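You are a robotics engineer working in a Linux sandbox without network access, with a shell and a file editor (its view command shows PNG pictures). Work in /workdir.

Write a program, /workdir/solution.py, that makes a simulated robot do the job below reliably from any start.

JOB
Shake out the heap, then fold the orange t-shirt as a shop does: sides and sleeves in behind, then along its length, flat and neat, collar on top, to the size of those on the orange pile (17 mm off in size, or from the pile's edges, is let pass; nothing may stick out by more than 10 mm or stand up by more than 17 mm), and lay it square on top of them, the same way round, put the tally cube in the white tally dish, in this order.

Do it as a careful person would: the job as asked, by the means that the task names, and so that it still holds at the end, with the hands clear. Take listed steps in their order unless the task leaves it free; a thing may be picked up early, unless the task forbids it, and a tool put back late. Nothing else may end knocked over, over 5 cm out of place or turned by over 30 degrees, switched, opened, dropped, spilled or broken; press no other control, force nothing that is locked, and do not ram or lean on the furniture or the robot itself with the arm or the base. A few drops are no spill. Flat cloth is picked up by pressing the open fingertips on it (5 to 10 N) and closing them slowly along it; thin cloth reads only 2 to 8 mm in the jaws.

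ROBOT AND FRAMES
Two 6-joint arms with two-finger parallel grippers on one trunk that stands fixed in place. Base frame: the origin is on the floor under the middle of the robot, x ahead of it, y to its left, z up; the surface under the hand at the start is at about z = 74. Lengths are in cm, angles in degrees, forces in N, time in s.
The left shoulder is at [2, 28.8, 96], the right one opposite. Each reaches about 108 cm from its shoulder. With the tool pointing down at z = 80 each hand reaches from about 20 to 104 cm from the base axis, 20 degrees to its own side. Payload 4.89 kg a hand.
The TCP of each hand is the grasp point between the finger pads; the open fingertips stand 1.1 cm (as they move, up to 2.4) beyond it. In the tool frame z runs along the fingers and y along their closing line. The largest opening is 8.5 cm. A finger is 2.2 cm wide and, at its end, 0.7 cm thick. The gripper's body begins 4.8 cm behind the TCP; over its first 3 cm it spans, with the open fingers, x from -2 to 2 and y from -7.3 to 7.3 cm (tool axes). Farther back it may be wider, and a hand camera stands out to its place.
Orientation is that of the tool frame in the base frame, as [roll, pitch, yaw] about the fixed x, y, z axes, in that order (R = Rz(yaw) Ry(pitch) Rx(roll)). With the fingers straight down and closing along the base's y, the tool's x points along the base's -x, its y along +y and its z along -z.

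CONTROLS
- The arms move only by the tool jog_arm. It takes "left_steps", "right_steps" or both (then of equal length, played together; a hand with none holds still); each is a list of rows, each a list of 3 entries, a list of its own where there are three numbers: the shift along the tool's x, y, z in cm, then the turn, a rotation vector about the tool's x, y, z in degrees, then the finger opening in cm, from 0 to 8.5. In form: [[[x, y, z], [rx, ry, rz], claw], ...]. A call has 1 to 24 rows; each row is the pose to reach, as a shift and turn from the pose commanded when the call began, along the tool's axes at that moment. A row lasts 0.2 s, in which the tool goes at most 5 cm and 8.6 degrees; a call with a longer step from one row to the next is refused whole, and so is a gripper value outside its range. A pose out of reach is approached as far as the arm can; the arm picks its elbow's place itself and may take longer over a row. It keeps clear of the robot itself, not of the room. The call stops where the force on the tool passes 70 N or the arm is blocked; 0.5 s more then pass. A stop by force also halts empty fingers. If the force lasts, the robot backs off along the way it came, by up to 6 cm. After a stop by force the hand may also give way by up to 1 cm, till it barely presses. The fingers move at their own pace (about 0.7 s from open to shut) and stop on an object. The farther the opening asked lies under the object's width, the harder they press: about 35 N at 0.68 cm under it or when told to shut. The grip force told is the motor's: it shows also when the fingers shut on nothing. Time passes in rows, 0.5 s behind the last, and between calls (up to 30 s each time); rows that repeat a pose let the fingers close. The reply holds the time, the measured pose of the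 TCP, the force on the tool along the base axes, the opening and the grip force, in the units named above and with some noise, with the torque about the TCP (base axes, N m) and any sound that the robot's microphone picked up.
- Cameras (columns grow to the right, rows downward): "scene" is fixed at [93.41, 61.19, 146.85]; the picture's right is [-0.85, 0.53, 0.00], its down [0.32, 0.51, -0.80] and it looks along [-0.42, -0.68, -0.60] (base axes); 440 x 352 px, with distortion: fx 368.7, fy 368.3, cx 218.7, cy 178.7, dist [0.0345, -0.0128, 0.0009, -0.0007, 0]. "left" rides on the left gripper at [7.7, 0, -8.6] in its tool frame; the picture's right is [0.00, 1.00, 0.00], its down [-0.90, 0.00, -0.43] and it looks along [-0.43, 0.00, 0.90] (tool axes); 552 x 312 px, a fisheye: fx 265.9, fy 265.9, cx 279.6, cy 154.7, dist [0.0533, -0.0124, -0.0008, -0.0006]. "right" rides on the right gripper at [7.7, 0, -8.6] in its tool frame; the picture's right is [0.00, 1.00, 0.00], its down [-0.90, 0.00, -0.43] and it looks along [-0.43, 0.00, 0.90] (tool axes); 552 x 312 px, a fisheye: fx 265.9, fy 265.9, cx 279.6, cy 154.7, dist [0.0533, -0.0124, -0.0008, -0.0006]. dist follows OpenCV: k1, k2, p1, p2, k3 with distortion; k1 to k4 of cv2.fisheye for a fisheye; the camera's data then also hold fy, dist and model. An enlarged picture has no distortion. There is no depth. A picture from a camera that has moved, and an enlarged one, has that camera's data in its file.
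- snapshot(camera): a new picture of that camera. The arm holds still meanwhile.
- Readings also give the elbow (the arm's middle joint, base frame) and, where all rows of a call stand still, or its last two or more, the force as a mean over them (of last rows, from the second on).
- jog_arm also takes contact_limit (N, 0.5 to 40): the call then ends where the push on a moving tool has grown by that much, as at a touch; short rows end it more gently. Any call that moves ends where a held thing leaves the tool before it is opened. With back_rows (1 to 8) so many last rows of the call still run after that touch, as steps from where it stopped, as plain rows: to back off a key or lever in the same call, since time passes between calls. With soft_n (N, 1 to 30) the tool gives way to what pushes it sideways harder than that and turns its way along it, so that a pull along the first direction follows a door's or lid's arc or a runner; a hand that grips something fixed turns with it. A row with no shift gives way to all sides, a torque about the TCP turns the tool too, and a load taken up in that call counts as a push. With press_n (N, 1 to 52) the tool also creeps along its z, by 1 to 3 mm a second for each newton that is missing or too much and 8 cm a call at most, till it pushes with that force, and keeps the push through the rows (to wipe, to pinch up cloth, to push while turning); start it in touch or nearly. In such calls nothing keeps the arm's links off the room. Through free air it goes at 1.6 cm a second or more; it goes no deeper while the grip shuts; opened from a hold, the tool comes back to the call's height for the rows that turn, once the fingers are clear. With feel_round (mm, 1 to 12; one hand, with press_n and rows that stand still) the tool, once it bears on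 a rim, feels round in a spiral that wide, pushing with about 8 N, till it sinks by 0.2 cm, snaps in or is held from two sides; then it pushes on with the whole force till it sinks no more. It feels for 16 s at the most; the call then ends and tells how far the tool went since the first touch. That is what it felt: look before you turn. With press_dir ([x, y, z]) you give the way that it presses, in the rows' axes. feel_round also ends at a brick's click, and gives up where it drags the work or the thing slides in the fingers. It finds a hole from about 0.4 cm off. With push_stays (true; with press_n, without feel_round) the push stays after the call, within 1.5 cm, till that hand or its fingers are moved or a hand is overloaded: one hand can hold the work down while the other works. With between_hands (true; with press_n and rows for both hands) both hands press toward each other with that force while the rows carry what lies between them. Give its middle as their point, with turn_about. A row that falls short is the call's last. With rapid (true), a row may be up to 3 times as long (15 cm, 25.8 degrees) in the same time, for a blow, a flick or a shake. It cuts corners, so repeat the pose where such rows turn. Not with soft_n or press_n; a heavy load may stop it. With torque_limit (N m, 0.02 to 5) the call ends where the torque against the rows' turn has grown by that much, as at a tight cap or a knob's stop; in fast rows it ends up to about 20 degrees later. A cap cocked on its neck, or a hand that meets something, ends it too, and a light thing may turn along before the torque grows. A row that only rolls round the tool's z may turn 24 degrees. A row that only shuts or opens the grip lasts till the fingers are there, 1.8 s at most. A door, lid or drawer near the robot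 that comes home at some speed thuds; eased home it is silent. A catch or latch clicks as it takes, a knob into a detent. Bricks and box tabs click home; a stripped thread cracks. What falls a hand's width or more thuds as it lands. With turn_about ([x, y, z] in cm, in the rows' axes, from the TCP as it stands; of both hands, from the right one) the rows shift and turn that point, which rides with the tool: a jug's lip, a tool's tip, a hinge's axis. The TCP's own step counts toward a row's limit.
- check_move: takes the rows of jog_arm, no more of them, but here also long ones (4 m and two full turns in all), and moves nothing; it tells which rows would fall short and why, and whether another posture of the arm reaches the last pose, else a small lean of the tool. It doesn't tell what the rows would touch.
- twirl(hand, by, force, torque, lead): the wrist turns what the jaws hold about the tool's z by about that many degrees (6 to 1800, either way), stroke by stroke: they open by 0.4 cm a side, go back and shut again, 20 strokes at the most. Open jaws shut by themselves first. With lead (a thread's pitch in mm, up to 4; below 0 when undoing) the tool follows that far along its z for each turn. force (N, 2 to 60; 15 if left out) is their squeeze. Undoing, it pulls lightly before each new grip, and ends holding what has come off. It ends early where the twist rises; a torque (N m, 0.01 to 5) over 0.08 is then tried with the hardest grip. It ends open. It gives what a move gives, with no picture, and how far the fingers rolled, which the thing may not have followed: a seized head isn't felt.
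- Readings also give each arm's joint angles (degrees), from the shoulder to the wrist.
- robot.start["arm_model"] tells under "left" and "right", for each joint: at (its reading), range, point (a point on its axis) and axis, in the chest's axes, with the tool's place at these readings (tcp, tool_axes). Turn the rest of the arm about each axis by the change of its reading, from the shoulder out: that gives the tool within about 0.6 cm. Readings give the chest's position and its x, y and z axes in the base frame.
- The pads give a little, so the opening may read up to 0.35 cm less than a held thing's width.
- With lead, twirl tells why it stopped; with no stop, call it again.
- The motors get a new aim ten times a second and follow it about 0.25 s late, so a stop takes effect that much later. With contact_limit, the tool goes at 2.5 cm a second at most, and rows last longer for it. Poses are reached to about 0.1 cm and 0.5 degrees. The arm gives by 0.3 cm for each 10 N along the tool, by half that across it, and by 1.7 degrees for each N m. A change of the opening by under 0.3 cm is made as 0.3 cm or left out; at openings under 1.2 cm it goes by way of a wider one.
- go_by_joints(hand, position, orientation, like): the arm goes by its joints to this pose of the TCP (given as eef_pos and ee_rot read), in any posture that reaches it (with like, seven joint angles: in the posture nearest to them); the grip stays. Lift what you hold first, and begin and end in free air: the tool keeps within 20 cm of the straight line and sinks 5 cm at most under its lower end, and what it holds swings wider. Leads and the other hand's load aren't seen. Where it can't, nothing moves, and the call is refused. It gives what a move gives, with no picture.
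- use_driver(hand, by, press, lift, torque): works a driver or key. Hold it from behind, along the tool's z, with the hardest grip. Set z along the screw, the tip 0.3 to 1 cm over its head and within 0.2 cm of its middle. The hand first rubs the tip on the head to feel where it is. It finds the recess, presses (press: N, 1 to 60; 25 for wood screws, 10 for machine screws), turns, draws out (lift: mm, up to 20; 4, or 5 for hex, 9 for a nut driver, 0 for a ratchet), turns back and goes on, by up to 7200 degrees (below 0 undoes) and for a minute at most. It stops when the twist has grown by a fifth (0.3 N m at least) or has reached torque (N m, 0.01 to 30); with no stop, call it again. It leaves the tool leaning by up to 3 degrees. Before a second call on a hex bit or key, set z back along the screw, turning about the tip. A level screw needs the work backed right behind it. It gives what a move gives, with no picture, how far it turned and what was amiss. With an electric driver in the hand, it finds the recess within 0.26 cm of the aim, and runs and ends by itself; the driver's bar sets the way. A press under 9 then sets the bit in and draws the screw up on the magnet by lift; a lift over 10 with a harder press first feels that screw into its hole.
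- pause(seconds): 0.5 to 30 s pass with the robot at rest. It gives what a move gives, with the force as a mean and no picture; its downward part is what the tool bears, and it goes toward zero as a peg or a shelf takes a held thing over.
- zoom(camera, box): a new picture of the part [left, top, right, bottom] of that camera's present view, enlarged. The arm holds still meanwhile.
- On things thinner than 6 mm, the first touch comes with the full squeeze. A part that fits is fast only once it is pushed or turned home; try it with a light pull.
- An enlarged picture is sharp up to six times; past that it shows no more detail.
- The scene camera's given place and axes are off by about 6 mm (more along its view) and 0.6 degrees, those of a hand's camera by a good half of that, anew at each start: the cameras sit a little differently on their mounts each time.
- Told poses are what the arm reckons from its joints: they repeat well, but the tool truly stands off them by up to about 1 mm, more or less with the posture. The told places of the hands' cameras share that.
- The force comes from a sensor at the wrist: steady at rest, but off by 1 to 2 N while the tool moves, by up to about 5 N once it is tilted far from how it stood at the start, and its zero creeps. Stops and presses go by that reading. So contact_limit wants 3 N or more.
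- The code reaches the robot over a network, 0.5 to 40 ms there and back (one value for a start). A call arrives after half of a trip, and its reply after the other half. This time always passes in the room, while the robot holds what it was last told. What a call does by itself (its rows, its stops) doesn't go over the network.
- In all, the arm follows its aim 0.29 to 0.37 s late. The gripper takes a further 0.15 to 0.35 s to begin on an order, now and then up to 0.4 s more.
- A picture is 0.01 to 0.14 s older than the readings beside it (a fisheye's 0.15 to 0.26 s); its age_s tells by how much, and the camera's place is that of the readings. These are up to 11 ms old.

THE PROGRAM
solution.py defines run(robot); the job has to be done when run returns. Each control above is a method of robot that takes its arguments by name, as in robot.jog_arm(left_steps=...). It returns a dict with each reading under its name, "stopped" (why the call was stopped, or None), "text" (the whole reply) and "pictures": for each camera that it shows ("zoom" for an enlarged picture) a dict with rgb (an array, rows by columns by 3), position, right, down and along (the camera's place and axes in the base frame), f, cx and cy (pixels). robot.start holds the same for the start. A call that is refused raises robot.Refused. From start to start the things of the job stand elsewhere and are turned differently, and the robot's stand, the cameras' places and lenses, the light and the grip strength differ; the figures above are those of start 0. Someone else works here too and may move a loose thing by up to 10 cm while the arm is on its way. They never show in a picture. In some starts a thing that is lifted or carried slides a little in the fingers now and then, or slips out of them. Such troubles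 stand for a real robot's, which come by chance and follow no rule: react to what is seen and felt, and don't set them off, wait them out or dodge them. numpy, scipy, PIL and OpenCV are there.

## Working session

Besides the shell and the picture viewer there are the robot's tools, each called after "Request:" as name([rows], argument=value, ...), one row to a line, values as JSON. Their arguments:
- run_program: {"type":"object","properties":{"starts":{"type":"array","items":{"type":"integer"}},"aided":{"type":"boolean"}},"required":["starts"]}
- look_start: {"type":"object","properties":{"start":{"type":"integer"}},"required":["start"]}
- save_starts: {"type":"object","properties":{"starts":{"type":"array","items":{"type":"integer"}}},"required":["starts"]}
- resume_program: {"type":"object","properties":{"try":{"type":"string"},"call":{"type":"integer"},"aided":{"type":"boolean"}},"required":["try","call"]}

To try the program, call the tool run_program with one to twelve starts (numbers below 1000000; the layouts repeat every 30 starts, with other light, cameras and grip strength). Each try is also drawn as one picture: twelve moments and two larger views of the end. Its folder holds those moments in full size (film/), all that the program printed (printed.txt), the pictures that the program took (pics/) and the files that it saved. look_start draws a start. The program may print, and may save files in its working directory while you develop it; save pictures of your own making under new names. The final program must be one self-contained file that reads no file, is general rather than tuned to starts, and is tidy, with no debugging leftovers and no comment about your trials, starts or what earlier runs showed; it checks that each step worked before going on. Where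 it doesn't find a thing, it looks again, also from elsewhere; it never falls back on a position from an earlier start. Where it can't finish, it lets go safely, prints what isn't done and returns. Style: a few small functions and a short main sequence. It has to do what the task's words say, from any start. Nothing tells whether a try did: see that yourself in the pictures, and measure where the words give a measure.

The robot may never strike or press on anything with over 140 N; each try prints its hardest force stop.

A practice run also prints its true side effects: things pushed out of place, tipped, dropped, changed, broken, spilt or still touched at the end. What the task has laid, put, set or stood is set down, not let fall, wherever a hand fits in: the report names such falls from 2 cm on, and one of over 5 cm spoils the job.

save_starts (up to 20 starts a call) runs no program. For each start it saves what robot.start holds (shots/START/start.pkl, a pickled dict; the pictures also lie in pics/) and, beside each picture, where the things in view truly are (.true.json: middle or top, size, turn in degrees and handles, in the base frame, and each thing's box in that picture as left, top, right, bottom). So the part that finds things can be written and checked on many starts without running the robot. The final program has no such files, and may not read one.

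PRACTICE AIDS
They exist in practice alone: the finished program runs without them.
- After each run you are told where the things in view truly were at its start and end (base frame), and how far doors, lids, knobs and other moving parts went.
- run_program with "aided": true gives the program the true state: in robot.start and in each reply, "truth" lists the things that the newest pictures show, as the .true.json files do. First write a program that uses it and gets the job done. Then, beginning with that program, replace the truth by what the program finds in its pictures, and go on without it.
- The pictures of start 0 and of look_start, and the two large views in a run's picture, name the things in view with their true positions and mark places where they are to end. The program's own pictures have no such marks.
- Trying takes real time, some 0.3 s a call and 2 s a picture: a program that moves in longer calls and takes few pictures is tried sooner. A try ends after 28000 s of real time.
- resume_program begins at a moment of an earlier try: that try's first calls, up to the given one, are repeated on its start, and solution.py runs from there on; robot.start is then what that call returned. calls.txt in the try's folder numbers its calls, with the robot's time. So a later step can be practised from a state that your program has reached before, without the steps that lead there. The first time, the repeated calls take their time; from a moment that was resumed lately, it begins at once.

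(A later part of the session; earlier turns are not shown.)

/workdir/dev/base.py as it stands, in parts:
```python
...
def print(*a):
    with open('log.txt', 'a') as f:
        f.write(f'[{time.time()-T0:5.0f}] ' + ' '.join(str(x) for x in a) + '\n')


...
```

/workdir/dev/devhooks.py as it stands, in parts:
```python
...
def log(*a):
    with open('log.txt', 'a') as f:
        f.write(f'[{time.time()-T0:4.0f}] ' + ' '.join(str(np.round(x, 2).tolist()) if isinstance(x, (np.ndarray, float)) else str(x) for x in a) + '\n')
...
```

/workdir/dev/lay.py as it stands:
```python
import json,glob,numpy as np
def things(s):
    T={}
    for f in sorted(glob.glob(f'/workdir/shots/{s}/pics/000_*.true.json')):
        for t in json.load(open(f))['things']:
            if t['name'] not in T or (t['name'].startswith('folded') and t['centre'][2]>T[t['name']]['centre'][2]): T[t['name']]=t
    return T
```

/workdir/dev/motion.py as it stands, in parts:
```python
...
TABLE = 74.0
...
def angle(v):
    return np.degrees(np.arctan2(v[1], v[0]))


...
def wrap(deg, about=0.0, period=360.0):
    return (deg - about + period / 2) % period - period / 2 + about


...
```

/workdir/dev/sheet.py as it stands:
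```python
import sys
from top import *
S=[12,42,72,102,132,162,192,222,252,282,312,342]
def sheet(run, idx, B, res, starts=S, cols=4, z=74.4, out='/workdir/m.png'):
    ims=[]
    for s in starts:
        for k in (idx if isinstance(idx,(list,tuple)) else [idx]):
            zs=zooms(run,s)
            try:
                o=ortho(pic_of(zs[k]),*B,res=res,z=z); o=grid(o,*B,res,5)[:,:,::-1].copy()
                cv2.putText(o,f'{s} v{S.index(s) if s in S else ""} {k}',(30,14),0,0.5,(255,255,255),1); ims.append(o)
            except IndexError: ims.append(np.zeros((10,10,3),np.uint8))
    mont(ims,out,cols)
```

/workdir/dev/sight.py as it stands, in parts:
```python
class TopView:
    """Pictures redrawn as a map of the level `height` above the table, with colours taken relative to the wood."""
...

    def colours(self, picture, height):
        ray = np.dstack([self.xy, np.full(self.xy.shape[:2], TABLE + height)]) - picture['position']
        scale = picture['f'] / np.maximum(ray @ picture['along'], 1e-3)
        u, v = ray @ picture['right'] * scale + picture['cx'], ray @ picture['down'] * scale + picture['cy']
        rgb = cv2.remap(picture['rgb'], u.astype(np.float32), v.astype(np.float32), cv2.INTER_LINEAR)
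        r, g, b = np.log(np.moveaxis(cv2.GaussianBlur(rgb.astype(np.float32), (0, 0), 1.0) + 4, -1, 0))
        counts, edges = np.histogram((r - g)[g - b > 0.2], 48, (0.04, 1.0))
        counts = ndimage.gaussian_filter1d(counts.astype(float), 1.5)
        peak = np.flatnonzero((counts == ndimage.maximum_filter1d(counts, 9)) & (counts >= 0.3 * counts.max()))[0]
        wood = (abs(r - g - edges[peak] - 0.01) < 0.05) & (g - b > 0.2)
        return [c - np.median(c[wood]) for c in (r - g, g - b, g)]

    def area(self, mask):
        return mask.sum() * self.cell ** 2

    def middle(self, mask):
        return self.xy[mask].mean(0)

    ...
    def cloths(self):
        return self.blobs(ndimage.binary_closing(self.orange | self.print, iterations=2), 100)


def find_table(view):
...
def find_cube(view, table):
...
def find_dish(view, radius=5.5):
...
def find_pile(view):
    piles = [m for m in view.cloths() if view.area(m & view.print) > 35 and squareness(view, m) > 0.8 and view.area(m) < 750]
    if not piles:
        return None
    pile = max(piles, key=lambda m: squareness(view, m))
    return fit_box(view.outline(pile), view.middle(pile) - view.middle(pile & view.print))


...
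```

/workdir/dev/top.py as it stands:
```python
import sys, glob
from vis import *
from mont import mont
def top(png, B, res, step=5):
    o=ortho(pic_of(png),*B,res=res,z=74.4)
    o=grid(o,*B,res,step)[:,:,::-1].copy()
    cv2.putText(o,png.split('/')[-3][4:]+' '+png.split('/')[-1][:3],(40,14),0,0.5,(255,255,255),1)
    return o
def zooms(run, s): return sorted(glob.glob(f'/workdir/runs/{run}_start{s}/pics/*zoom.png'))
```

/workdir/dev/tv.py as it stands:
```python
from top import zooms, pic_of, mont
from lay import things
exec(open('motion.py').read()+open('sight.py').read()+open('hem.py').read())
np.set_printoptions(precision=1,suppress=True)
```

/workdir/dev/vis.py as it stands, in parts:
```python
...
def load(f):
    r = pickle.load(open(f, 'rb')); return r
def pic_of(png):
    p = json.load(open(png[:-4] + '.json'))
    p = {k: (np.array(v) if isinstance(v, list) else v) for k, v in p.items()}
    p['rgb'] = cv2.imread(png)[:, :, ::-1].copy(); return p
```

View /workdir/m.png

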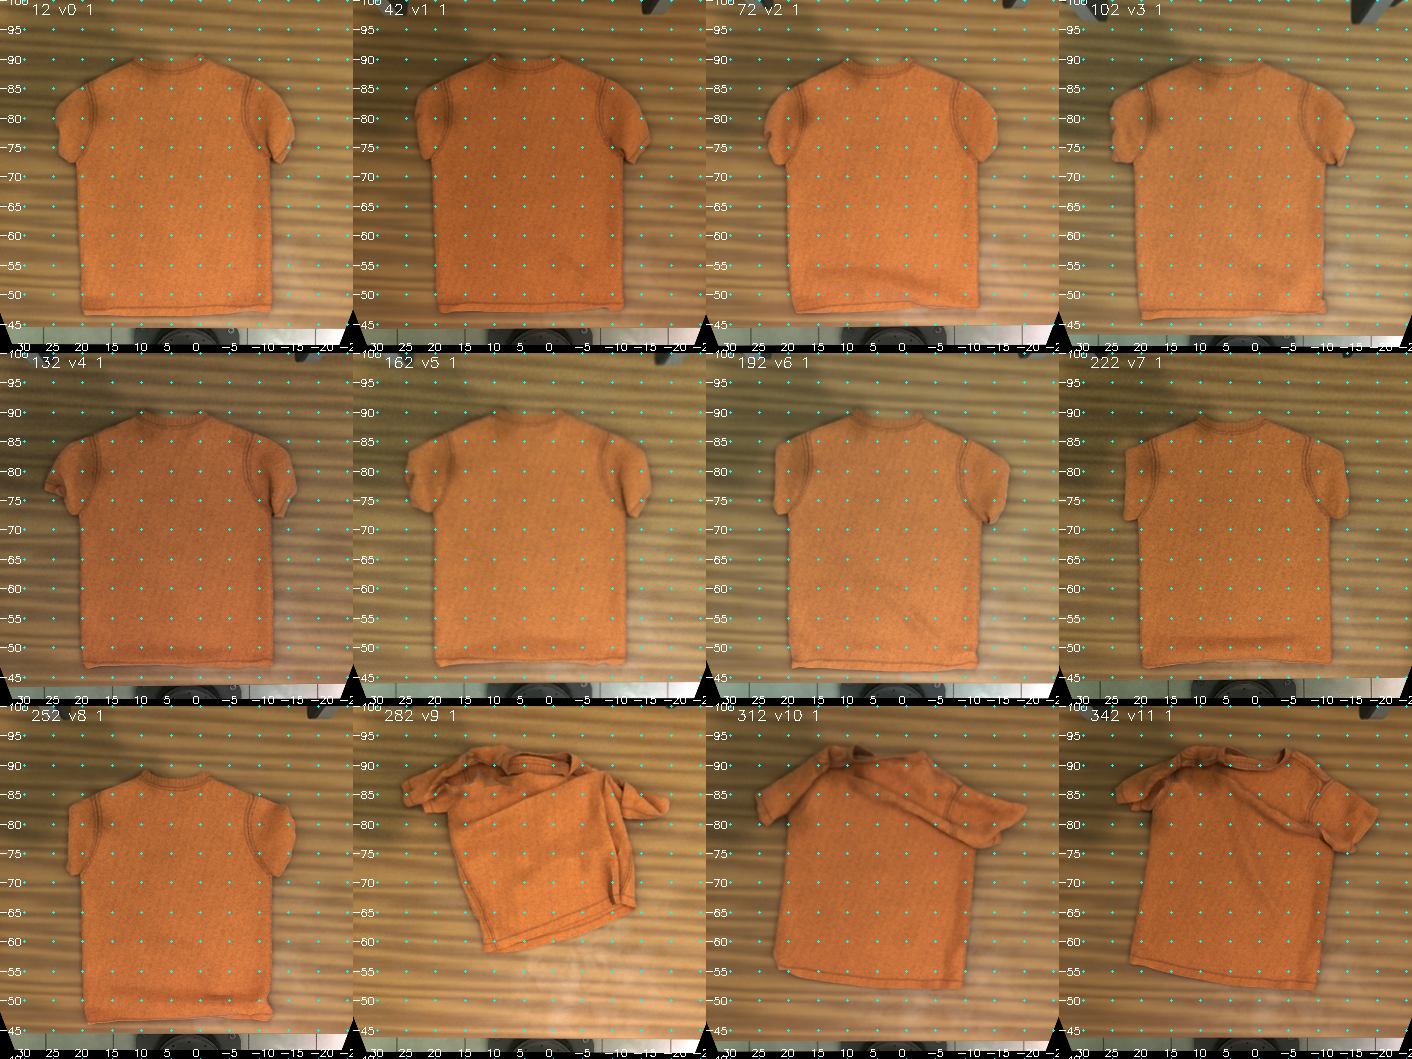

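```bash
cd /workdir/runs; grep -h "two\|one " 009_start*/log.txt | cut -c1-260; echo; cat 009_start192/log.txt | cut -c1-330 | head -50; cat 010_start12/log.txt | cut -c1-330
```

```text
[ 356] one {'own_corners': [[52.3, -8.9, 74.8], [55.7, 20.8, 74.2], [80.7, 27.5, 74.9], [80.2, -17.0, 74.1]], 'neck': [74.7, 4.5, 74.6], 'top_z': 77.2, 'lies_open': 0.69}
[ 563] two {'own_corners': [[48.7, -11.8, 75.0], [47.9, 18.5, 74.6], [79.6, 20.6, 74.6], [78.8, -13.7, 74.1]], 'neck': [90.0, 5.1, 74.2], 'top_z': 77.1, 'lies_open': 0.92}
[1419] done {'own_corners': [[70.9, -40.1, 78.3], [71.2, -49.9, 78.4], [74.5, -49.7, 75.1], [75.3, -32.0, 74.1]], 'neck': [72.3, -42.9, 78.3], 'top_z': 82.9, 'lies_open': 0.29}
[ 340] one {'own_corners': [[51.7, -9.0, 74.9], [55.3, 20.7, 74.2], [79.7, 25.9, 74.8], [81.1, -17.6, 74.1]], 'neck': [74.7, 3.6, 74.6], 'top_z': 77.0, 'lies_open': 0.71}
[ 563] two {'own_corners': [[47.5, -11.8, 74.8], [47.0, 19.4, 74.2], [78.0, 20.9, 74.5], [77.2, -12.6, 74.1]], 'neck': [89.3, 5.6, 74.2], 'top_z': 77.2, 'lies_open': 0.93}
[1444] done {'own_corners': [[71.5, -39.9, 78.9], [71.2, -49.5, 78.3], [73.3, -51.3, 75.4], [74.0, -33.5, 75.1]], 'neck': [72.1, -43.5, 78.5], 'top_z': 83.6, 'lies_open': 0.28}
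[ 313] one {'own_corners': [[51.6, -8.8, 75.0], [55.0, 21.8, 74.2], [81.3, 27.6, 75.8], [80.9, -17.4, 74.1]], 'neck': [74.7, 4.2, 74.8], 'top_z': 77.5, 'lies_open': 0.71}
[ 533] two {'own_corners': [[47.8, -11.6, 74.6], [48.0, 19.6, 74.2], [79.0, 24.1, 74.1], [78.4, -13.5, 74.1]], 'neck': [89.8, 4.8, 74.2], 'top_z': 77.1, 'lies_open': 0.93}
[1493] done {'own_corners': [[70.4, -31.0, 75.9], [69.5, -52.0, 78.2], [65.8, -46.0, 80.1], [64.4, -37.5, 79.6]], 'neck': [70.2, -42.7, 78.3], 'top_z': 82.8, 'lies_open': 0.3}
[ 406] one {'own_corners': [[51.8, -9.1, 74.7], [55.8, 21.8, 74.4], [79.4, 26.0, 75.3], [81.2, -17.4, 74.1]], 'neck': [75.1, 3.4, 74.6], 'top_z': 77.0, 'lies_open': 0.7}
[ 633] two {'own_corners': [[47.5, -11.9, 74.6], [47.9, 19.7, 74.5], [78.9, 22.7, 74.6], [78.3, -13.6, 74.1]], 'neck': [89.8, 4.6, 74.2], 'top_z': 77.5, 'lies_open': 0.94}
[1647] done {'own_corners': [[65.9, -37.3, 78.9], [63.4, -44.3, 78.4], [58.8, -43.5, 79.8], [59.6, -38.2, 80.7]], 'neck': [68.4, -41.5, 78.3], 'top_z': 82.7, 'lies_open': 0.26}
[ 347] one {'own_corners': [[51.7, -9.2, 75.0], [54.6, 21.0, 74.2], [80.0, 27.3, 76.5], [80.0, -18.5, 74.1]], 'neck': [74.4, 4.1, 74.6], 'top_z': 76.9, 'lies_open': 0.72}
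[ 561] two {'own_corners': [[47.3, -11.2, 74.6], [47.5, 19.8, 74.2], [81.0, 17.2, 74.1], [79.7, -13.7, 74.1]], 'neck': [89.0, 3.9, 74.2], 'top_z': 76.5, 'lies_open': 0.93}
[1474] done {'own_corners': [[74.0, -38.0, 78.4], [70.9, -47.1, 78.3], [77.2, -46.6, 76.8], [73.2, -33.1, 76.3]], 'neck': [68.5, -43.8, 79.0], 'top_z': 82.9, 'lies_open': 0.27}
[ 323] one {'own_corners': [[51.7, -9.4, 74.9], [54.5, 21.9, 74.4], [80.6, 27.5, 76.1], [80.5, -17.1, 74.1]], 'neck': [75.1, 4.2, 74.8], 'top_z': 77.1, 'lies_open': 0.71}
[ 597] two {'own_corners': [[47.3, -12.5, 74.3], [47.1, 19.0, 74.2], [79.7, 16.1, 74.1], [78.9, -11.0, 74.1]], 'neck': [88.4, 4.1, 74.2], 'top_z': 76.2, 'lies_open': 0.91}
[1560] done {'own_corners': [[65.7, -38.8, 78.3], [66.7, -46.1, 78.8], [63.2, -47.9, 80.8], [74.8, -38.0, 77.6]], 'neck': [68.4, -43.1, 78.6], 'top_z': 85.2, 'lies_open': 0.24}
[ 324] one {'own_corners': [[51.8, -8.7, 75.0], [54.5, 22.1, 74.3], [80.2, 27.3, 74.8], [80.6, -17.2, 74.1]], 'neck': [74.3, 4.6, 74.6], 'top_z': 77.3, 'lies_open': 0.7}
[ 539] two {'own_corners': [[47.3, -11.5, 74.2], [46.6, 19.5, 74.4], [79.0, 17.5, 74.1], [79.1, -14.1, 74.1]], 'neck': [88.0, 5.0, 74.2], 'top_z': 76.8, 'lies_open': 0.89}
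[1556] done {'own_corners': [[65.9, -35.8, 78.3], [66.5, -45.2, 78.3], [75.3, -47.9, 80.1], [62.5, -39.5, 81.9]], 'neck': [68.6, -42.6, 78.5], 'top_z': 84.7, 'lies_open': 0.25}
[ 337] one {'own_corners': [[52.0, -8.7, 75.1], [55.0, 21.2, 74.2], [80.3, 27.0, 74.8], [80.8, -17.5, 74.1]], 'neck': [74.8, 4.4, 74.7], 'top_z': 77.1, 'lies_open': 0.7}
[ 562] two {'own_corners': [[67.5, -9.9, 75.3], [59.2, 10.0, 74.6], [85.0, 24.6, 75.0], [81.4, -17.0, 75.8]], 'neck': [88.6, 3.5, 74.8], 'top_z': 78.3, 'lies_open': 0.63}
[ 578] over t 50.7 l [87.7, -0.5, 12.6, -76.3, 4.0, -19.2] F[0.2, 0.4, -1.8] w0.0 g25.5 r [79.8, 17.2, 10.9, -74.7, 9.1, 66.1] F[3.3, 0.4, 1.1] w0.0 g27.8 stopped in row 2 (right hand): the arm was blocked (hand on the other arm); the commanded pose is now the
[1286] done {'own_corners': [[76.8, -37.4, 75.2], [75.2, -39.3, 79.1], [68.2, -44.9, 79.0], [76.5, -43.8, 76.1]], 'neck': [59.9, -49.2, 79.5], 'top_z': 84.4, 'lies_open': 0.26}
[ 356] one {'own_corners': [[52.8, -8.6, 75.1], [56.8, 20.5, 74.2], [80.9, 27.6, 75.1], [80.2, -17.7, 74.1]], 'neck': [74.1, 4.5, 74.6], 'top_z': 76.8, 'lies_open': 0.69}
[ 620] two {'own_corners': [[53.1, -8.5, 75.1], [56.9, 20.6, 74.2], [81.6, 22.8, 75.7], [80.4, -17.7, 75.0]], 'neck': [89.7, 3.3, 77.5], 'top_z': 79.0, 'lies_open': 0.82}
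[1627] done {'own_corners': [[64.7, -37.7, 78.3], [64.0, -44.2, 78.7], [55.0, -40.9, 80.4], [55.2, -42.1, 79.2]], 'neck': [73.0, -40.9, 79.1], 'top_z': 86.5, 'lies_open': 0.21}
[ 372] one {'own_corners': [[51.8, -9.0, 74.8], [55.9, 22.0, 74.3], [79.7, 25.5, 75.0], [81.1, -18.1, 74.1]], 'neck': [74.7, 3.3, 74.6], 'top_z': 77.2, 'lies_open': 0.7}
[ 570] two {'own_corners': [[52.3, -8.8, 74.8], [57.1, 22.2, 74.5], [85.3, 22.9, 75.7], [80.5, -18.1, 74.3]], 'neck': [88.7, 1.3, 75.9], 'top_z': 78.6, 'lies_open': 0.84}
[1519] done {'own_corners': [[65.9, -38.0, 78.3], [62.8, -44.2, 78.9], [54.3, -40.2, 78.8], [55.2, -39.2, 78.6]], 'neck': [74.4, -42.3, 78.7], 'top_z': 87.6, 'lies_open': 0.2}
[ 315] one {'own_corners': [[52.4, -9.0, 75.1], [54.4, 21.3, 74.2], [80.9, 28.1, 75.7], [81.3, -17.3, 74.1]], 'neck': [75.0, 4.6, 75.1], 'top_z': 77.3, 'lies_open': 0.71}
[ 541] two {'own_corners': [[47.6, -11.7, 74.7], [47.5, 19.4, 74.9], [78.1, 19.8, 74.1], [77.5, -13.5, 74.1]], 'neck': [90.0, 4.8, 74.2], 'top_z': 76.9, 'lies_open': 0.93}
[1583] done {'own_corners': [[69.2, -35.1, 79.4], [68.6, -46.8, 79.3], [67.4, -49.2, 79.7], [64.6, -37.5, 79.9]], 'neck': [70.0, -42.7, 78.3], 'top_z': 84.0, 'lies_open': 0.27}
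[ 334] one {'own_corners': [[51.6, -9.0, 75.1], [55.0, 20.5, 74.2], [79.5, 26.6, 74.9], [80.2, -18.1, 74.2]], 'neck': [74.6, 4.0, 74.6], 'top_z': 77.0, 'lies_open': 0.71}
[ 630] two {'own_corners': [[47.8, -11.8, 74.4], [48.2, 18.8, 74.6], [77.3, 21.0, 74.1], [76.8, -12.4, 74.1]], 'neck': [88.9, 5.0, 74.2], 'top_z': 77.4, 'lies_open': 0.92}
[1691] done {'own_corners': [[68.0, -36.5, 79.0], [66.9, -48.0, 78.3], [75.9, -44.7, 78.7], [59.1, -37.5, 79.2]], 'neck': [68.8, -43.5, 78.3], 'top_z': 84.2, 'lies_open': 0.26}

[   0] variant 6
[  27] down t 3.9 l [59.6, 17.0, 0.3, -53.7, -0.1, -0.3] F[-1.2, -0.3, 4.8] w3.56 g0.0 r [64.8, -3.3, 0.4, -16.8, 0.1, 0.6] F[-1.2, -0.2, 8.5] w3.53 g1.2 
[  77] shut t 6.3 l [59.7, 16.9, 0.4, -53.7, 0.3, -0.1] F[-1.4, -1.3, 9.7] w0.25 g42.9 r [64.8, -3.3, 0.4, -16.8, 0.3, 0.2] F[0.2, 1.2, 6.1] w0.25 g42.7 
[ 196] up t 11.2 l [44.0, 26.4, 37.0, -89.8, -0.1, -0.0] F[-0.3, -1.3, -0.5] w0.25 g42.5 r [44.0, -18.5, 37.0, 90.0, -0.1, -0.0] F[-0.4, 0.8, -0.4] w0.25 g42.6 
[ 296] laid t 16.7 l [82.0, 26.4, 1.2, -90.0, -20.0, 0.0] F[-1.1, -2.0, 0.7] w0.25 g42.6 r [82.0, -18.5, 1.3, 89.9, -19.9, 0.0] F[-1.1, 0.0, -0.6] w0.25 g42.7 
[ 347] one {'own_corners': [[51.7, -9.2, 75.0], [54.6, 21.0, 74.2], [80.0, 27.3, 76.5], [80.0, -18.5, 74.1]], 'neck': [74.4, 4.1, 74.6], 'top_z': 76.9, 'lies_open': 0.72}
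[ 347] hem [52.36, 5.48] -5.07 0.32 [54.25, 21.0] [51.25, -9.75]
[ 363] down t 29.6 l [55.4, 19.2, 0.2, -95.6, 0.3, 0.1] F[-0.3, -0.3, 6.2] w3.56 g0.2 r [52.7, -8.3, 0.2, 84.3, 0.0, 0.1] F[-0.7, -1.3, 6.0] w3.56 g0.5 
[ 405] shut t 32.1 l [55.5, 19.2, 0.4, -95.5, 0.4, -0.0] F[2.2, -0.4, 7.4] w0.25 g43.0 r [52.8, -8.3, 0.3, 84.3, 0.5, 0.1] F[1.1, -0.9, 7.9] w0.28 g43.3 
[ 459] up t 35.1 l [52.0, 17.9, 46.0, -90.1, 20.0, 0.1] F[-0.1, 0.7, 0.0] w0.25 g42.8 r [52.0, -10.0, 46.0, 90.0, 19.9, 0.1] F[0.1, 0.4, 0.7] w0.28 g42.8 
[ 461] hang {'own_corners': [[51.9, -11.2, 120.2], [51.9, 19.7, 120.2], [48.7, 22.2, 85.5], [50.5, -13.9, 87.8]], 'neck': [50.7, 4.6, 79.6], 'top_z': 121.4, 'lies_open': 0.12}
[ 523] laid t 38.2 l [49.0, 17.9, 1.3, -90.2, 24.9, -0.1] F[0.3, 1.1, 0.5] w0.25 g42.6 r [49.0, -10.0, 1.2, 89.8, 25.0, -0.1] F[0.7, 0.3, 1.6] w0.25 g42.9 
[ 561] two {'own_corners': [[47.3, -11.2, 74.6], [47.5, 19.8, 74.2], [81.0, 17.2, 74.1], [79.7, -13.7, 74.1]], 'neck': [89.0, 3.9, 74.2], 'top_z': 76.5, 'lies_open': 0.93}
[ 562] flat [46.12, 3.99] -0.67 0.34 32.57 44.08
[ 578] down t 49.2 l [74.6, 21.0, 0.3, -0.6, 0.2, -0.1] F[-0.7, -0.2, 6.4] w3.47 g1.5 r [48.4, 18.5, 0.2, -0.7, 0.2, -0.0] F[-1.5, -0.2, 4.4] w3.56 g0.1 
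[ 622] shut t 51.5 l [74.7, 19.4, 0.4, -0.6, 0.1, 0.3] F[-1.4, 2.3, 8.4] w0.36 g43.0 r [48.4, 16.8, 0.3, -0.4, 0.4, 0.1] F[0.9, -0.7, 8.3] w0.31 g33.0 
[ 622] fold left [74.59, 21.05] [48.34, 18.43] [74.42, 6.77] [48.24, 10.0]
[ 691] over t 54.2 l [74.5, 6.7, 1.5, -0.6, 0.4, 25.1] F[0.2, 0.7, 1.2] w0.36 g42.6 r [48.2, 9.9, 1.5, -0.8, 0.3, 25.0] F[0.3, -0.6, 0.9] w0.31 g32.2 
[ 742] side {'own_corners': [[47.3, -11.2, 74.6], [47.3, 8.2, 76.1], [80.6, 10.3, 75.7], [79.7, -13.7, 74.1]], 'neck': [89.0, 3.9, 74.2], 'top_z': 76.7, 'lies_open': 0.73}
[ 764] down t 63.6 l [48.2, -10.5, 0.3, -0.8, -0.0, -0.0] F[-0.8, -0.3, 4.7] w3.53 g0.8 r [79.7, -15.8, 0.4, -0.5, 0.0, 0.2] F[-1.0, 0.2, 6.9] w3.56 g0.9 
[ 795] shut t 65.3 l [48.3, -8.8, 0.4, -0.8, 0.1, -0.0] F[-0.8, -0.3, 9.6] w0.25 g42.2 r [79.8, -14.1, 0.5, -1.0, 0.2, 0.4] F[-0.4, -1.9, 7.7] w0.31 g42.6 
[ 795] fold right [79.68, -15.8] [48.21, -10.37] [79.89, 2.49] [48.31, -2.2]
[ 870] over t 67.9 l [48.3, -2.3, 1.6, -0.6, -0.3, -25.1] F[-0.7, -1.4, 0.7] w0.25 g43.0 r [80.0, 2.5, 1.5, -0.7, 4.0, -22.4] F[-0.5, -0.3, -0.4] w0.31 g42.6 
[ 928] side {'own_corners': [[47.4, -0.7, 75.7], [47.3, 8.2, 76.1], [81.1, 10.5, 75.7], [79.7, 0.3, 75.1]], 'neck': [89.0, 3.9, 74.2], 'top_z': 76.9, 'lies_open': 0.55}
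[ 928] strip [46.12, 3.43] -0.43 19.29 -0.24 44.4
[ 947] down t 80.3 l [47.3, 10.7, 0.4, -90.2, 0.1, -10.2] F[-1.7, 0.0, 4.6] w4.03 g0.1 r [47.3, -4.0, 0.4, 89.6, 0.4, 9.9] F[-0.4, -2.0, 3.5] w4.03 g0.5 
[ 983] shut t 82.0 l [49.2, 10.7, 0.6, -90.2, 0.2, -10.2] F[-3.6, -0.6, 7.6] w0.31 g43.1 r [49.0, -3.9, 0.5, 89.7, 0.2, 10.3] F[-2.3, -0.4, 9.2] w0.31 g42.9 
[1083] over t 86.8 l [85.7, 10.5, 2.5, -90.6, -14.4, -12.0] F[-1.0, -1.6, -0.4] w0.31 g43.1 r [85.6, -4.3, 2.5, 89.3, -11.1, 14.1] F[-0.7, -0.9, 0.2] w0.31 g42.8 
[1141] packet {'own_corners': [[88.8, -0.7, 74.7], [88.7, 8.0, 74.8], [81.5, 10.7, 75.0], [80.5, 0.4, 75.1]], 'neck': [89.1, 4.1, 74.2], 'top_z': 78.0, 'lies_open': 0.27}
[1141] packet 21.92 19.93 [68.0, 2.74]
[1174] down t 101.3 l [45.1, 45.0, 30.0, -0.0, 0.1, -0.2] F[-0.6, -0.1, 0.0] w3.95 g0.1 r [69.0, 2.7, 0.5, 89.5, -0.1, 0.1] F[-0.9, 0.2, 2.3] w4.03 g0.4 
[1207] shut t 102.9 l [45.1, 45.0, 30.0, -0.0, 0.1, -0.2] F[-0.6, -0.5, 0.0] w3.95 g0.0 r [70.0, 2.7, 0.5, 89.5, 0.0, 0.1] F[-2.3, -0.1, 5.1] w0.31 g42.8 
[1265] lifted t 105.6 l [45.1, 45.0, 30.0, -0.0, 0.1, -0.2] F[-0.3, -0.1, 0.0] w3.95 g0.0 r [88.0, 2.5, 29.3, 89.3, 16.5, 9.0] F[0.4, 0.3, 0.1] w0.31 g42.8 
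[1271] hang {'own_corners': [[91.1, -1.6, 81.7], [92.7, 8.0, 81.1], [86.8, 7.6, 78.1], [88.4, -3.9, 82.8]], 'neck': [95.5, 3.5, 84.0], 'top_z': 104.8, 'lies_open': 0.13}
[1353] hang {'own_corners': [[78.1, -38.5, 82.4], [72.6, -46.5, 81.2], [81.8, -48.7, 78.5], [77.6, -34.8, 82.6]], 'neck': [72.8, -41.1, 84.4], 'top_z': 105.7, 'lies_open': 0.14}
[1438] set t 114.8 l [45.1, 45.0, 30.0, -0.0, 0.1, -0.2] F[-0.6, -0.7, 0.0] w3.95 g0.1 r [53.4, -40.3, 5.7, -98.0, 29.7, -4.3] F[1.5, 1.3, 1.3] w0.31 g42.5 
[1474] done {'own_corners': [[74.0, -38.0, 78.4], [70.9, -47.1, 78.3], [77.2, -46.6, 76.8], [73.2, -33.1, 76.3]], 'neck': [68.5, -43.8, 79.0], 'top_z': 82.9, 'lies_open': 0.27}
[ 511] variant 0 1798135585.97
[ 513] box [78.92, 4.81] 2.63 21.08 18.66
[ 535] press t 100.9 l [79.1, 4.8, 0.1, -89.9, 0.2, -0.1] F[0.3, 0.7, 1.1] w8.51 g0.0 r [49.9, -40.0, 25.0, 0.2, 0.0, -0.3] F[-0.1, 0.2, 0.2] w4.0 g0.1 
[ 542] press t 101.8 l [79.0, 4.8, -0.3, -89.9, 0.2, -0.1] F[0.9, -0.2, 2.0] w8.51 g0.2 r [49.9, -40.0, 25.0, 0.2, 0.0, -0.3] F[0.0, 0.0, 0.2] w4.0 g0.1 
[ 549] press t 102.7 l [79.0, 4.8, -0.5, -89.9, 0.0, -0.1] F[0.7, 0.2, 4.6] w8.58 g1.0 r [49.9, -40.0, 25.0, 0.2, 0.0, -0.3] F[0.1, 0.5, 0.3] w4.0 g0.0 
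[ 599] spun t 107.7 l [64.2, -0.1, -0.6, 89.8, 0.5, 0.1] F[2.6, -0.1, 4.2] w8.51 g0.5 r [49.9, -40.0, 25.0, 0.2, 0.0, -0.3] F[-0.1, 0.1, 0.2] w4.0 g0.1 
[ 612] spun {'own_corners': [[55.7, 8.1, 74.7], [54.8, -2.3, 74.5], [62.7, -4.2, 75.9], [66.5, 2.7, 76.1]], 'neck': [54.4, 3.9, 74.2], 'top_z': 78.2, 'lies_open': 0.28}
[ 612] box [64.53, 0.78] -13.24 21.19 18.77
[ 627] down t 117.0 l [75.4, 5.8, 0.8, -103.0, -3.4, -14.6] F[-0.3, -0.5, 5.0] w4.54 g0.3 r [71.8, -8.7, 0.7, 76.5, 3.3, 14.6] F[-0.4, 0.6, 7.4] w4.54 g1.9 
[ 654] shut t 119.6 l [73.5, 6.2, 1.0, -103.0, -2.7, -14.9] F[1.5, 0.7, 8.2] w0.58 g41.0 r [70.0, -8.3, 0.9, 76.7, 3.5, 14.6] F[-0.2, -0.1, 8.8] w0.58 g40.5 
[ 703] lifted t 122.1 l [58.7, 9.8, 26.9, -103.0, -3.0, -14.8] F[0.0, 0.1, -0.8] w0.51 g39.9 r [55.2, -4.8, 26.8, 76.6, 3.3, 14.4] F[0.1, 0.6, -0.3] w0.58 g40.8 
[ 705] hang {'own_corners': [[56.2, 9.4, 82.8], [53.3, -2.0, 84.0], [54.1, -2.4, 89.4], [55.8, 5.1, 90.9]], 'neck': [57.5, 2.3, 79.7], 'top_z': 103.0, 'lies_open': 0.09}
[ 777] hang {'own_corners': [[74.0, -37.8, 83.0], [71.1, -48.3, 84.5], [71.9, -48.4, 89.6], [72.3, -41.1, 90.2]], 'neck': [75.1, -43.2, 80.3], 'top_z': 103.5, 'lies_open': 0.1}
[ 777] over t 125.6 l [75.8, -36.0, 27.2, -98.1, 21.5, -41.0] F[-0.1, 0.6, -1.6] w0.48 g38.7 r [73.5, -50.9, 27.3, 81.7, 2.1, 14.5] F[-0.4, 1.5, 0.3] w0.58 g40.5 
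[ 842] set t 129.2 l [55.6, -33.2, 5.7, -98.0, 28.0, -18.8] F[1.2, 0.9, 0.8] w0.48 g37.8 r [53.2, -48.1, 5.8, 82.1, 31.6, 10.6] F[1.4, 0.4, 0.3] w0.51 g40.3 
[ 869] done {'own_corners': [[71.4, -36.2, 78.5], [67.9, -47.7, 78.8], [65.1, -47.3, 80.4], [64.8, -40.0, 79.0]], 'neck': [74.5, -43.9, 77.9], 'top_z': 82.0, 'lies_open': 0.3}
[ 875] end 1798135949.89
```

```bash
cd /workdir/dev; python3 - <<'E'
exec(open('tv.py').read())
from sheet import sheet
sheet('009',[2,3,4],(42,98,-20,28),0.17,starts=[12,42,72,192,222,252],cols=6)
E
```

```text
(no output)
```

View /workdir/m.png

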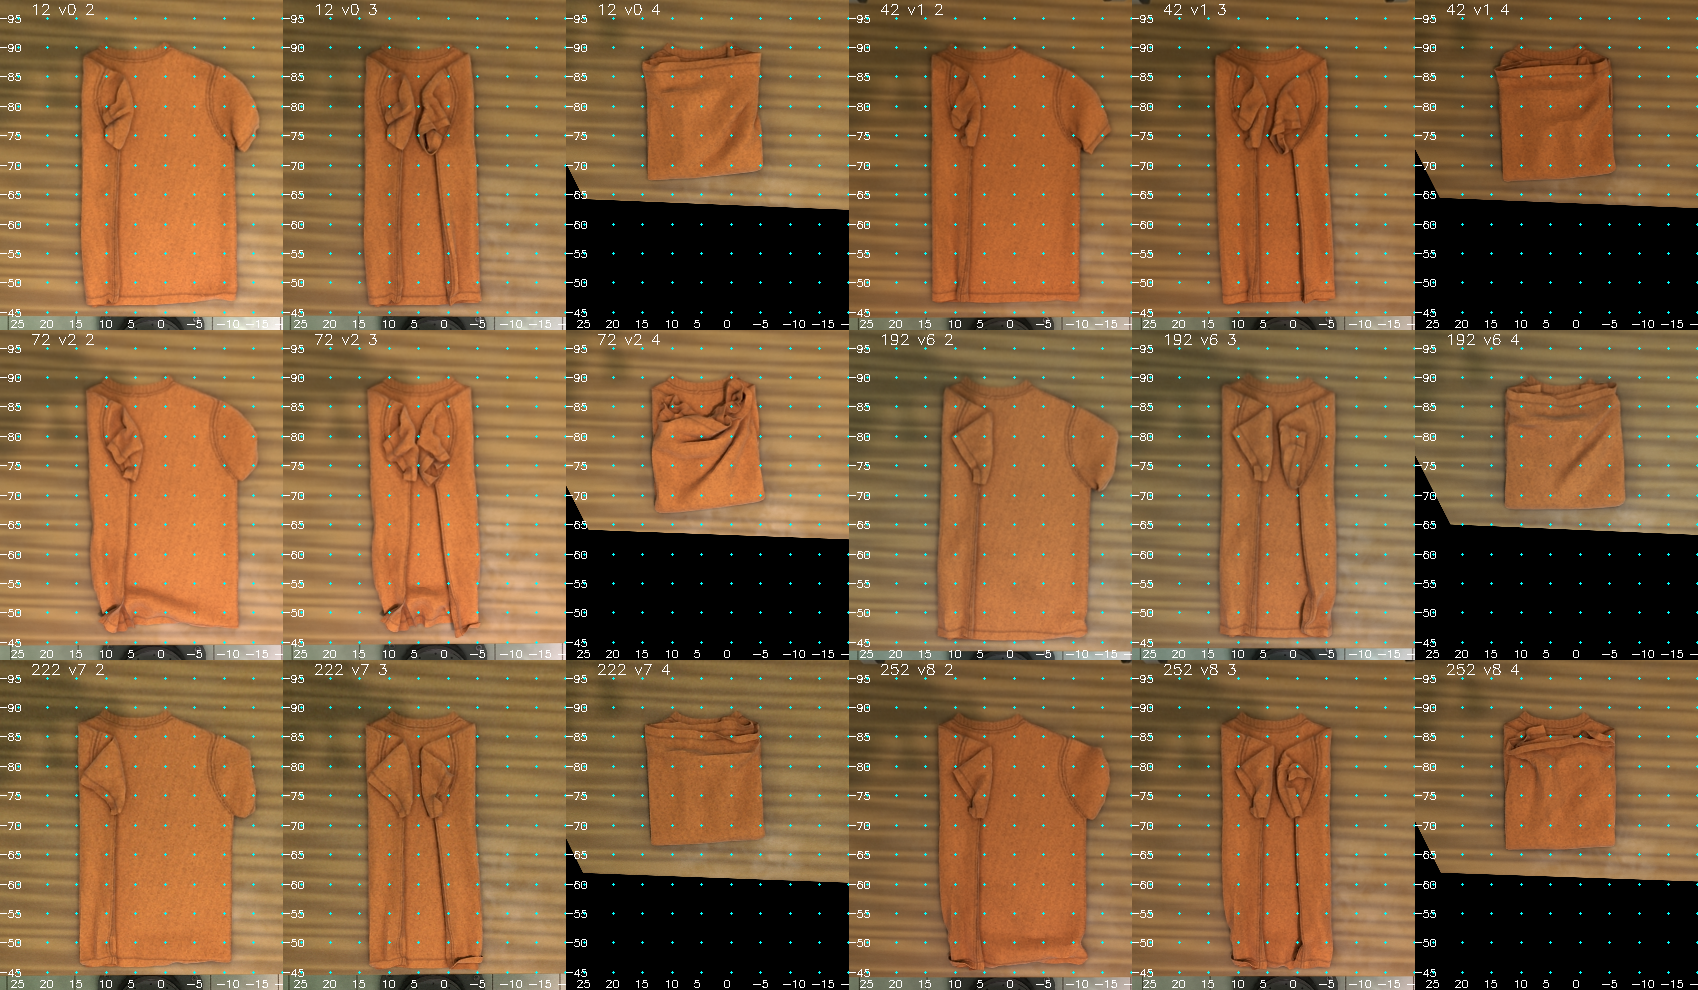

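```bash
cd /workdir/dev; python3 - <<'E'
import re
s=open('sight.py').read()
old=s[s.index("    def colours(self"):s.index("    def area(self")]
new='''    def colours(self, picture, height):
        r, g, b = np.log(np.moveaxis(cv2.GaussianBlur(picture['rgb'].astype(np.float32), (0, 0), 1.0) + 4, -1, 0))
        brown = (r - b > 0.5) & (r - g > 0.13)
        counts, edges = np.histogram((r - g)[brown], 45, (0.1, 1.0))
        counts = ndimage.gaussian_filter1d(counts.astype(float), 1.5)
        peak = np.flatnonzero((counts == ndimage.maximum_filter1d(counts, 9)) & (counts >= 0.2 * counts.max()))[0]
        wood = brown & (abs(r - g - edges[peak] - 0.01) < 0.05)
        ray = np.dstack([self.xy, np.full(self.xy.shape[:2], TABLE + height)]) - picture['position']
        scale = picture['f'] / np.maximum(ray @ picture['along'], 1e-3)
        u, v = ray @ picture['right'] * scale + picture['cx'], ray @ picture['down'] * scale + picture['cy']
        return [cv2.remap(c - (np.median(c[wood]) if wood.any() else 1.0), np.float32(u), np.float32(v), cv2.INTER_LINEAR, borderValue=-3.0)
                for c in (r - g, g - b, g)]

'''
open('sight.py','w').write(s.replace(old,new))
E
cat > survey_test.py <<'E'
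exec(open('tv.py').read())
import time,pickle
R={}
for s in (1,4,6,8,13,17,18,20,22,24,26,29):
    zs=zooms('012',s); T=things(s); P=[pic_of(z) for z in zs[:2]]
    c=lambda n: np.array((T[n].get('centre') or T[n]['top'])[:2])
    t=time.time()
    v=TopView(P,(65,0),np.array([55,115]),1.2,0.3); table=find_table(v); cube=find_cube(v,table); dish=find_dish(v)
    v2=TopView(P,(65,0),np.array([55,115]),3.5,0.3); pile=find_pile(v2)
    print(s,table.ravel(),'cube',cube and cube[0]-c('tally cube'),'dish',None if dish is None else dish-c('white tally dish'),'pile',pile and (pile.middle-c('folded orange t-shirt'),round(pile.length,1),round(pile.width,1)),[(round(v.area(m)),v.middle(m).round()) for m in v.cloths()],round(time.time()-t,1))
    R[s]=table
    v=TopView([pic_of(zs[3])],c('folded orange t-shirt'),26,4.0); p=find_pile(v)
    v=TopView([pic_of(zs[4])],c('tally cube'),16,2.0); q=find_cube(v,table)
    v=TopView([pic_of(zs[5])],c('white tally dish'),18,2.5); d=find_dish(v)
    print('    close',p and (p.middle-c('folded orange t-shirt'),round(wrap(angle(p.up)-T['folded orange t-shirt']['yaw']-90,0,180),1),round(p.length,1),round(p.width,1)),q and (q[0]-c('tally cube'),round(wrap(q[1]-T['tally cube']['yaw'],0,90))),None if d is None else d-c('white tally dish'))
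pickle.dump(R,open('tables.pkl','wb'))
E
python3 survey_test.py; python3 - <<'E'
import pickle
s=pickle.load(open('/workdir/shots/0/start.pkl','rb'))
for j in s['arm_model']['left']['joints'] if 'joints' in s['arm_model']['left'] else s['arm_model']['left'].items(): print(j)
E
```

```text
1 [ 54.1 -68.5 119.5  50.6] cube [0.7 0.2] dish [ 0.6 -0.7] pile (array([-0.5,  0. ]), np.float64(21.7), np.float64(17.6)) [(400, array([ 71., -33.])), (316, array([86.,  5.]))] 3.0
    close (array([-0.3,  0.1]), np.float64(-0.2), np.float64(21.4), np.float64(17.4)) (array([0.5, 0.1]), -1) [ 0.  -0.2]
4 [ 39.7 -92.5 106.6  26.6] cube [0.2 0.3] dish [ 0.1 -1.3] pile (array([-0.3,  0.4]), np.float64(21.4), np.float64(18.2)) [(411, array([ 62., -60.])), (296, array([ 63., -22.]))] 1.7
    close (array([-0.2,  0.1]), np.float64(0.1), np.float64(21.3), np.float64(17.3)) (array([ 0.5, -0.7]), 0) [-0.2 -0.2]
6 [ 20.2 -64.   88.3  56. ] cube [-0.2  0.8] dish [ 0.1 -0.8] pile (array([ 0.6, -0.1]), np.float64(22.1), np.float64(17.9)) [(414, array([ 41., -29.])), (349, array([44.,  9.]))] 0.9
    close (array([ 0.1, -0.1]), np.float64(-0.5), np.float64(21.5), np.float64(17.6)) (array([-0.2,  0.6]), 1) [ 0.1 -0.5]
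8 [ 40.3 -34.3 107.2  84.2] cube [0.3 0. ] dish [0.5 0.8] pile (array([0.5, 0.5]), np.float64(21.8), np.float64(20.7)) [(389, array([57.,  1.])), (285, array([68., 44.]))] 0.8
    close (array([ 0.4, -0. ]), np.float64(0.5), np.float64(21.4), np.float64(17.4)) (array([0.4, 0.1]), 1) [0.2 0.3]
13 [ 44.2 -19.6 112.   99.5] cube [-0.3  0.4] dish [0.6 1.4] pile (array([-0.9,  0.6]), np.float64(21.8), np.float64(19.2)) [(439, array([71., 12.])), (295, array([70., 60.]))] 1.0
    close (array([-0.5,  0.2]), np.float64(-0.6), np.float64(21.6), np.float64(17.6)) (array([-0.5,  0. ]), 0) [0.  0.4]
17 [ 29.2 -43.9  97.   75.2] cube [-0.9  0.4] dish [-0.1  0.1] pile (array([ 0. , -0.4]), np.float64(22.2), np.float64(18.4)) [(301, array([54., 38.])), (409, array([ 58., -10.]))] 1.0
    close (array([-0.1,  0.1]), np.float64(0.3), np.float64(21.3), np.float64(17.3)) (array([-0.5,  0.1]), 0) [-0.2  0. ]
18 [ 19.9 -63.7  87.7  54.5] cube [-0.3 -0.8] dish [-0.5 -0.2] pile (array([0.2, 0.3]), np.float64(22.4), np.float64(17.5)) [(412, array([ 36., -36.])), (335, array([48., 14.]))] 1.1
    close (array([-0.4,  0.3]), np.float64(0.3), np.float64(21.4), np.float64(17.5)) (array([-0.1, -0.6]), 2) [-0.3  0.1]
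20 [ 54.4 -68.5 119.5  50.3] cube [-0.1 -0.1] dish [ 0.9 -0.6] pile (array([-0.4, -0.2]), np.float64(21.4), np.float64(17.4)) [(394, array([ 71., -42.])), (311, array([83.,  9.]))] 1.1
    close (array([-0.1, -0.1]), np.float64(0.1), np.float64(21.4), np.float64(17.4)) (array([ 0. , -0.3]), 3) [ 0.1 -0.2]
22 [ 40.  -83.2 107.2  37.1] cube [0.1 1.1] dish [ 1.  -1.1] pile (array([0.3, 0.4]), np.float64(21.9), np.float64(18.2)) [(418, array([ 59., -59.])), (326, array([64., -3.]))] 1.2
    close (array([0.2, 0.1]), np.float64(0.3), np.float64(21.5), np.float64(17.5)) (array([0.1, 0.7]), 2) [ 0.6 -0.3]
24 [ 44.8 -88.3 111.7  31.4] cube [-0.1  0.1] dish [ 0.5 -1.3] pile (array([-0. ,  0.1]), np.float64(21.4), np.float64(17.9)) [(405, array([ 67., -55.])), (303, array([ 68., -17.]))] 1.1
    close (array([ 0.2, -0. ]), np.float64(-0.6), np.float64(21.4), np.float64(17.4)) (array([-0.3, -0.1]), -2) [ 0.3 -0.5]
26 [  21.1 -101.2   88.    17.6] cube [0.7 0.1] dish [ 0.3 -0.7] pile (array([1.5, 1.5]), np.float64(22.5), np.float64(18.7)) [(436, array([ 35., -77.])), (293, array([ 41., -28.]))] 1.1
    close (array([ 0.3, -0.1]), np.float64(0.4), np.float64(21.1), np.float64(17.2)) (array([0.3, 0.1]), 0) [0.5 0.1]
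29 [ 29.8 -53.5  97.   65. ] cube [-0.7 -0. ] dish [ 0.1 -0.3] pile (array([ 0.1, -0.2]), np.float64(21.6), np.float64(17.9)) [(407, array([ 51., -19.])), (291, array([58., 20.]))] 1.1
    close (array([0. , 0.2]), np.float64(-0.3), np.float64(21.2), np.float64(17.3)) (array([-0.6, -0.2]), 0) [0.3 0. ]
('at', [16.72, 8.14, 0.0, 92.01, 100.09, 89.98, 16.81])
('range', [[-170.0, 170.0], [-95.0, 112.0], [0.0, 0.0], [2.0, 164.0], [-66.0, 273.0], [-170.0, 170.0], [-175.0, 175.0]])
('point', [[6.0, 42.0, 0.0], [2.03, 28.78, 0.0], [2.03, 28.78, 0.0], [11.56, 39.6, 42.07], [48.52, 28.5, 35.17], [44.87, 16.34, 35.17], [54.43, 13.46, 25.16]])
('axis', [[0.0, 0.0, -1.0], [0.2876, 0.9577, 0.0], [0.0, 0.0, 0.0], [0.2876, 0.9577, 0.0], [-0.2876, -0.9577, 0.0], [0.9577, -0.2876, -0.001], [0.0011, 0.0, 1.0]])
('slides', [False, False, False, False, False, False, False])
('tcp', [54.42, 13.46, 10.95])
('tool_axes', [[-1.0, -0.0016, 0.0011], [-0.0016, 1.0, 0.0], [-0.0011, 0.0, -1.0]])
```

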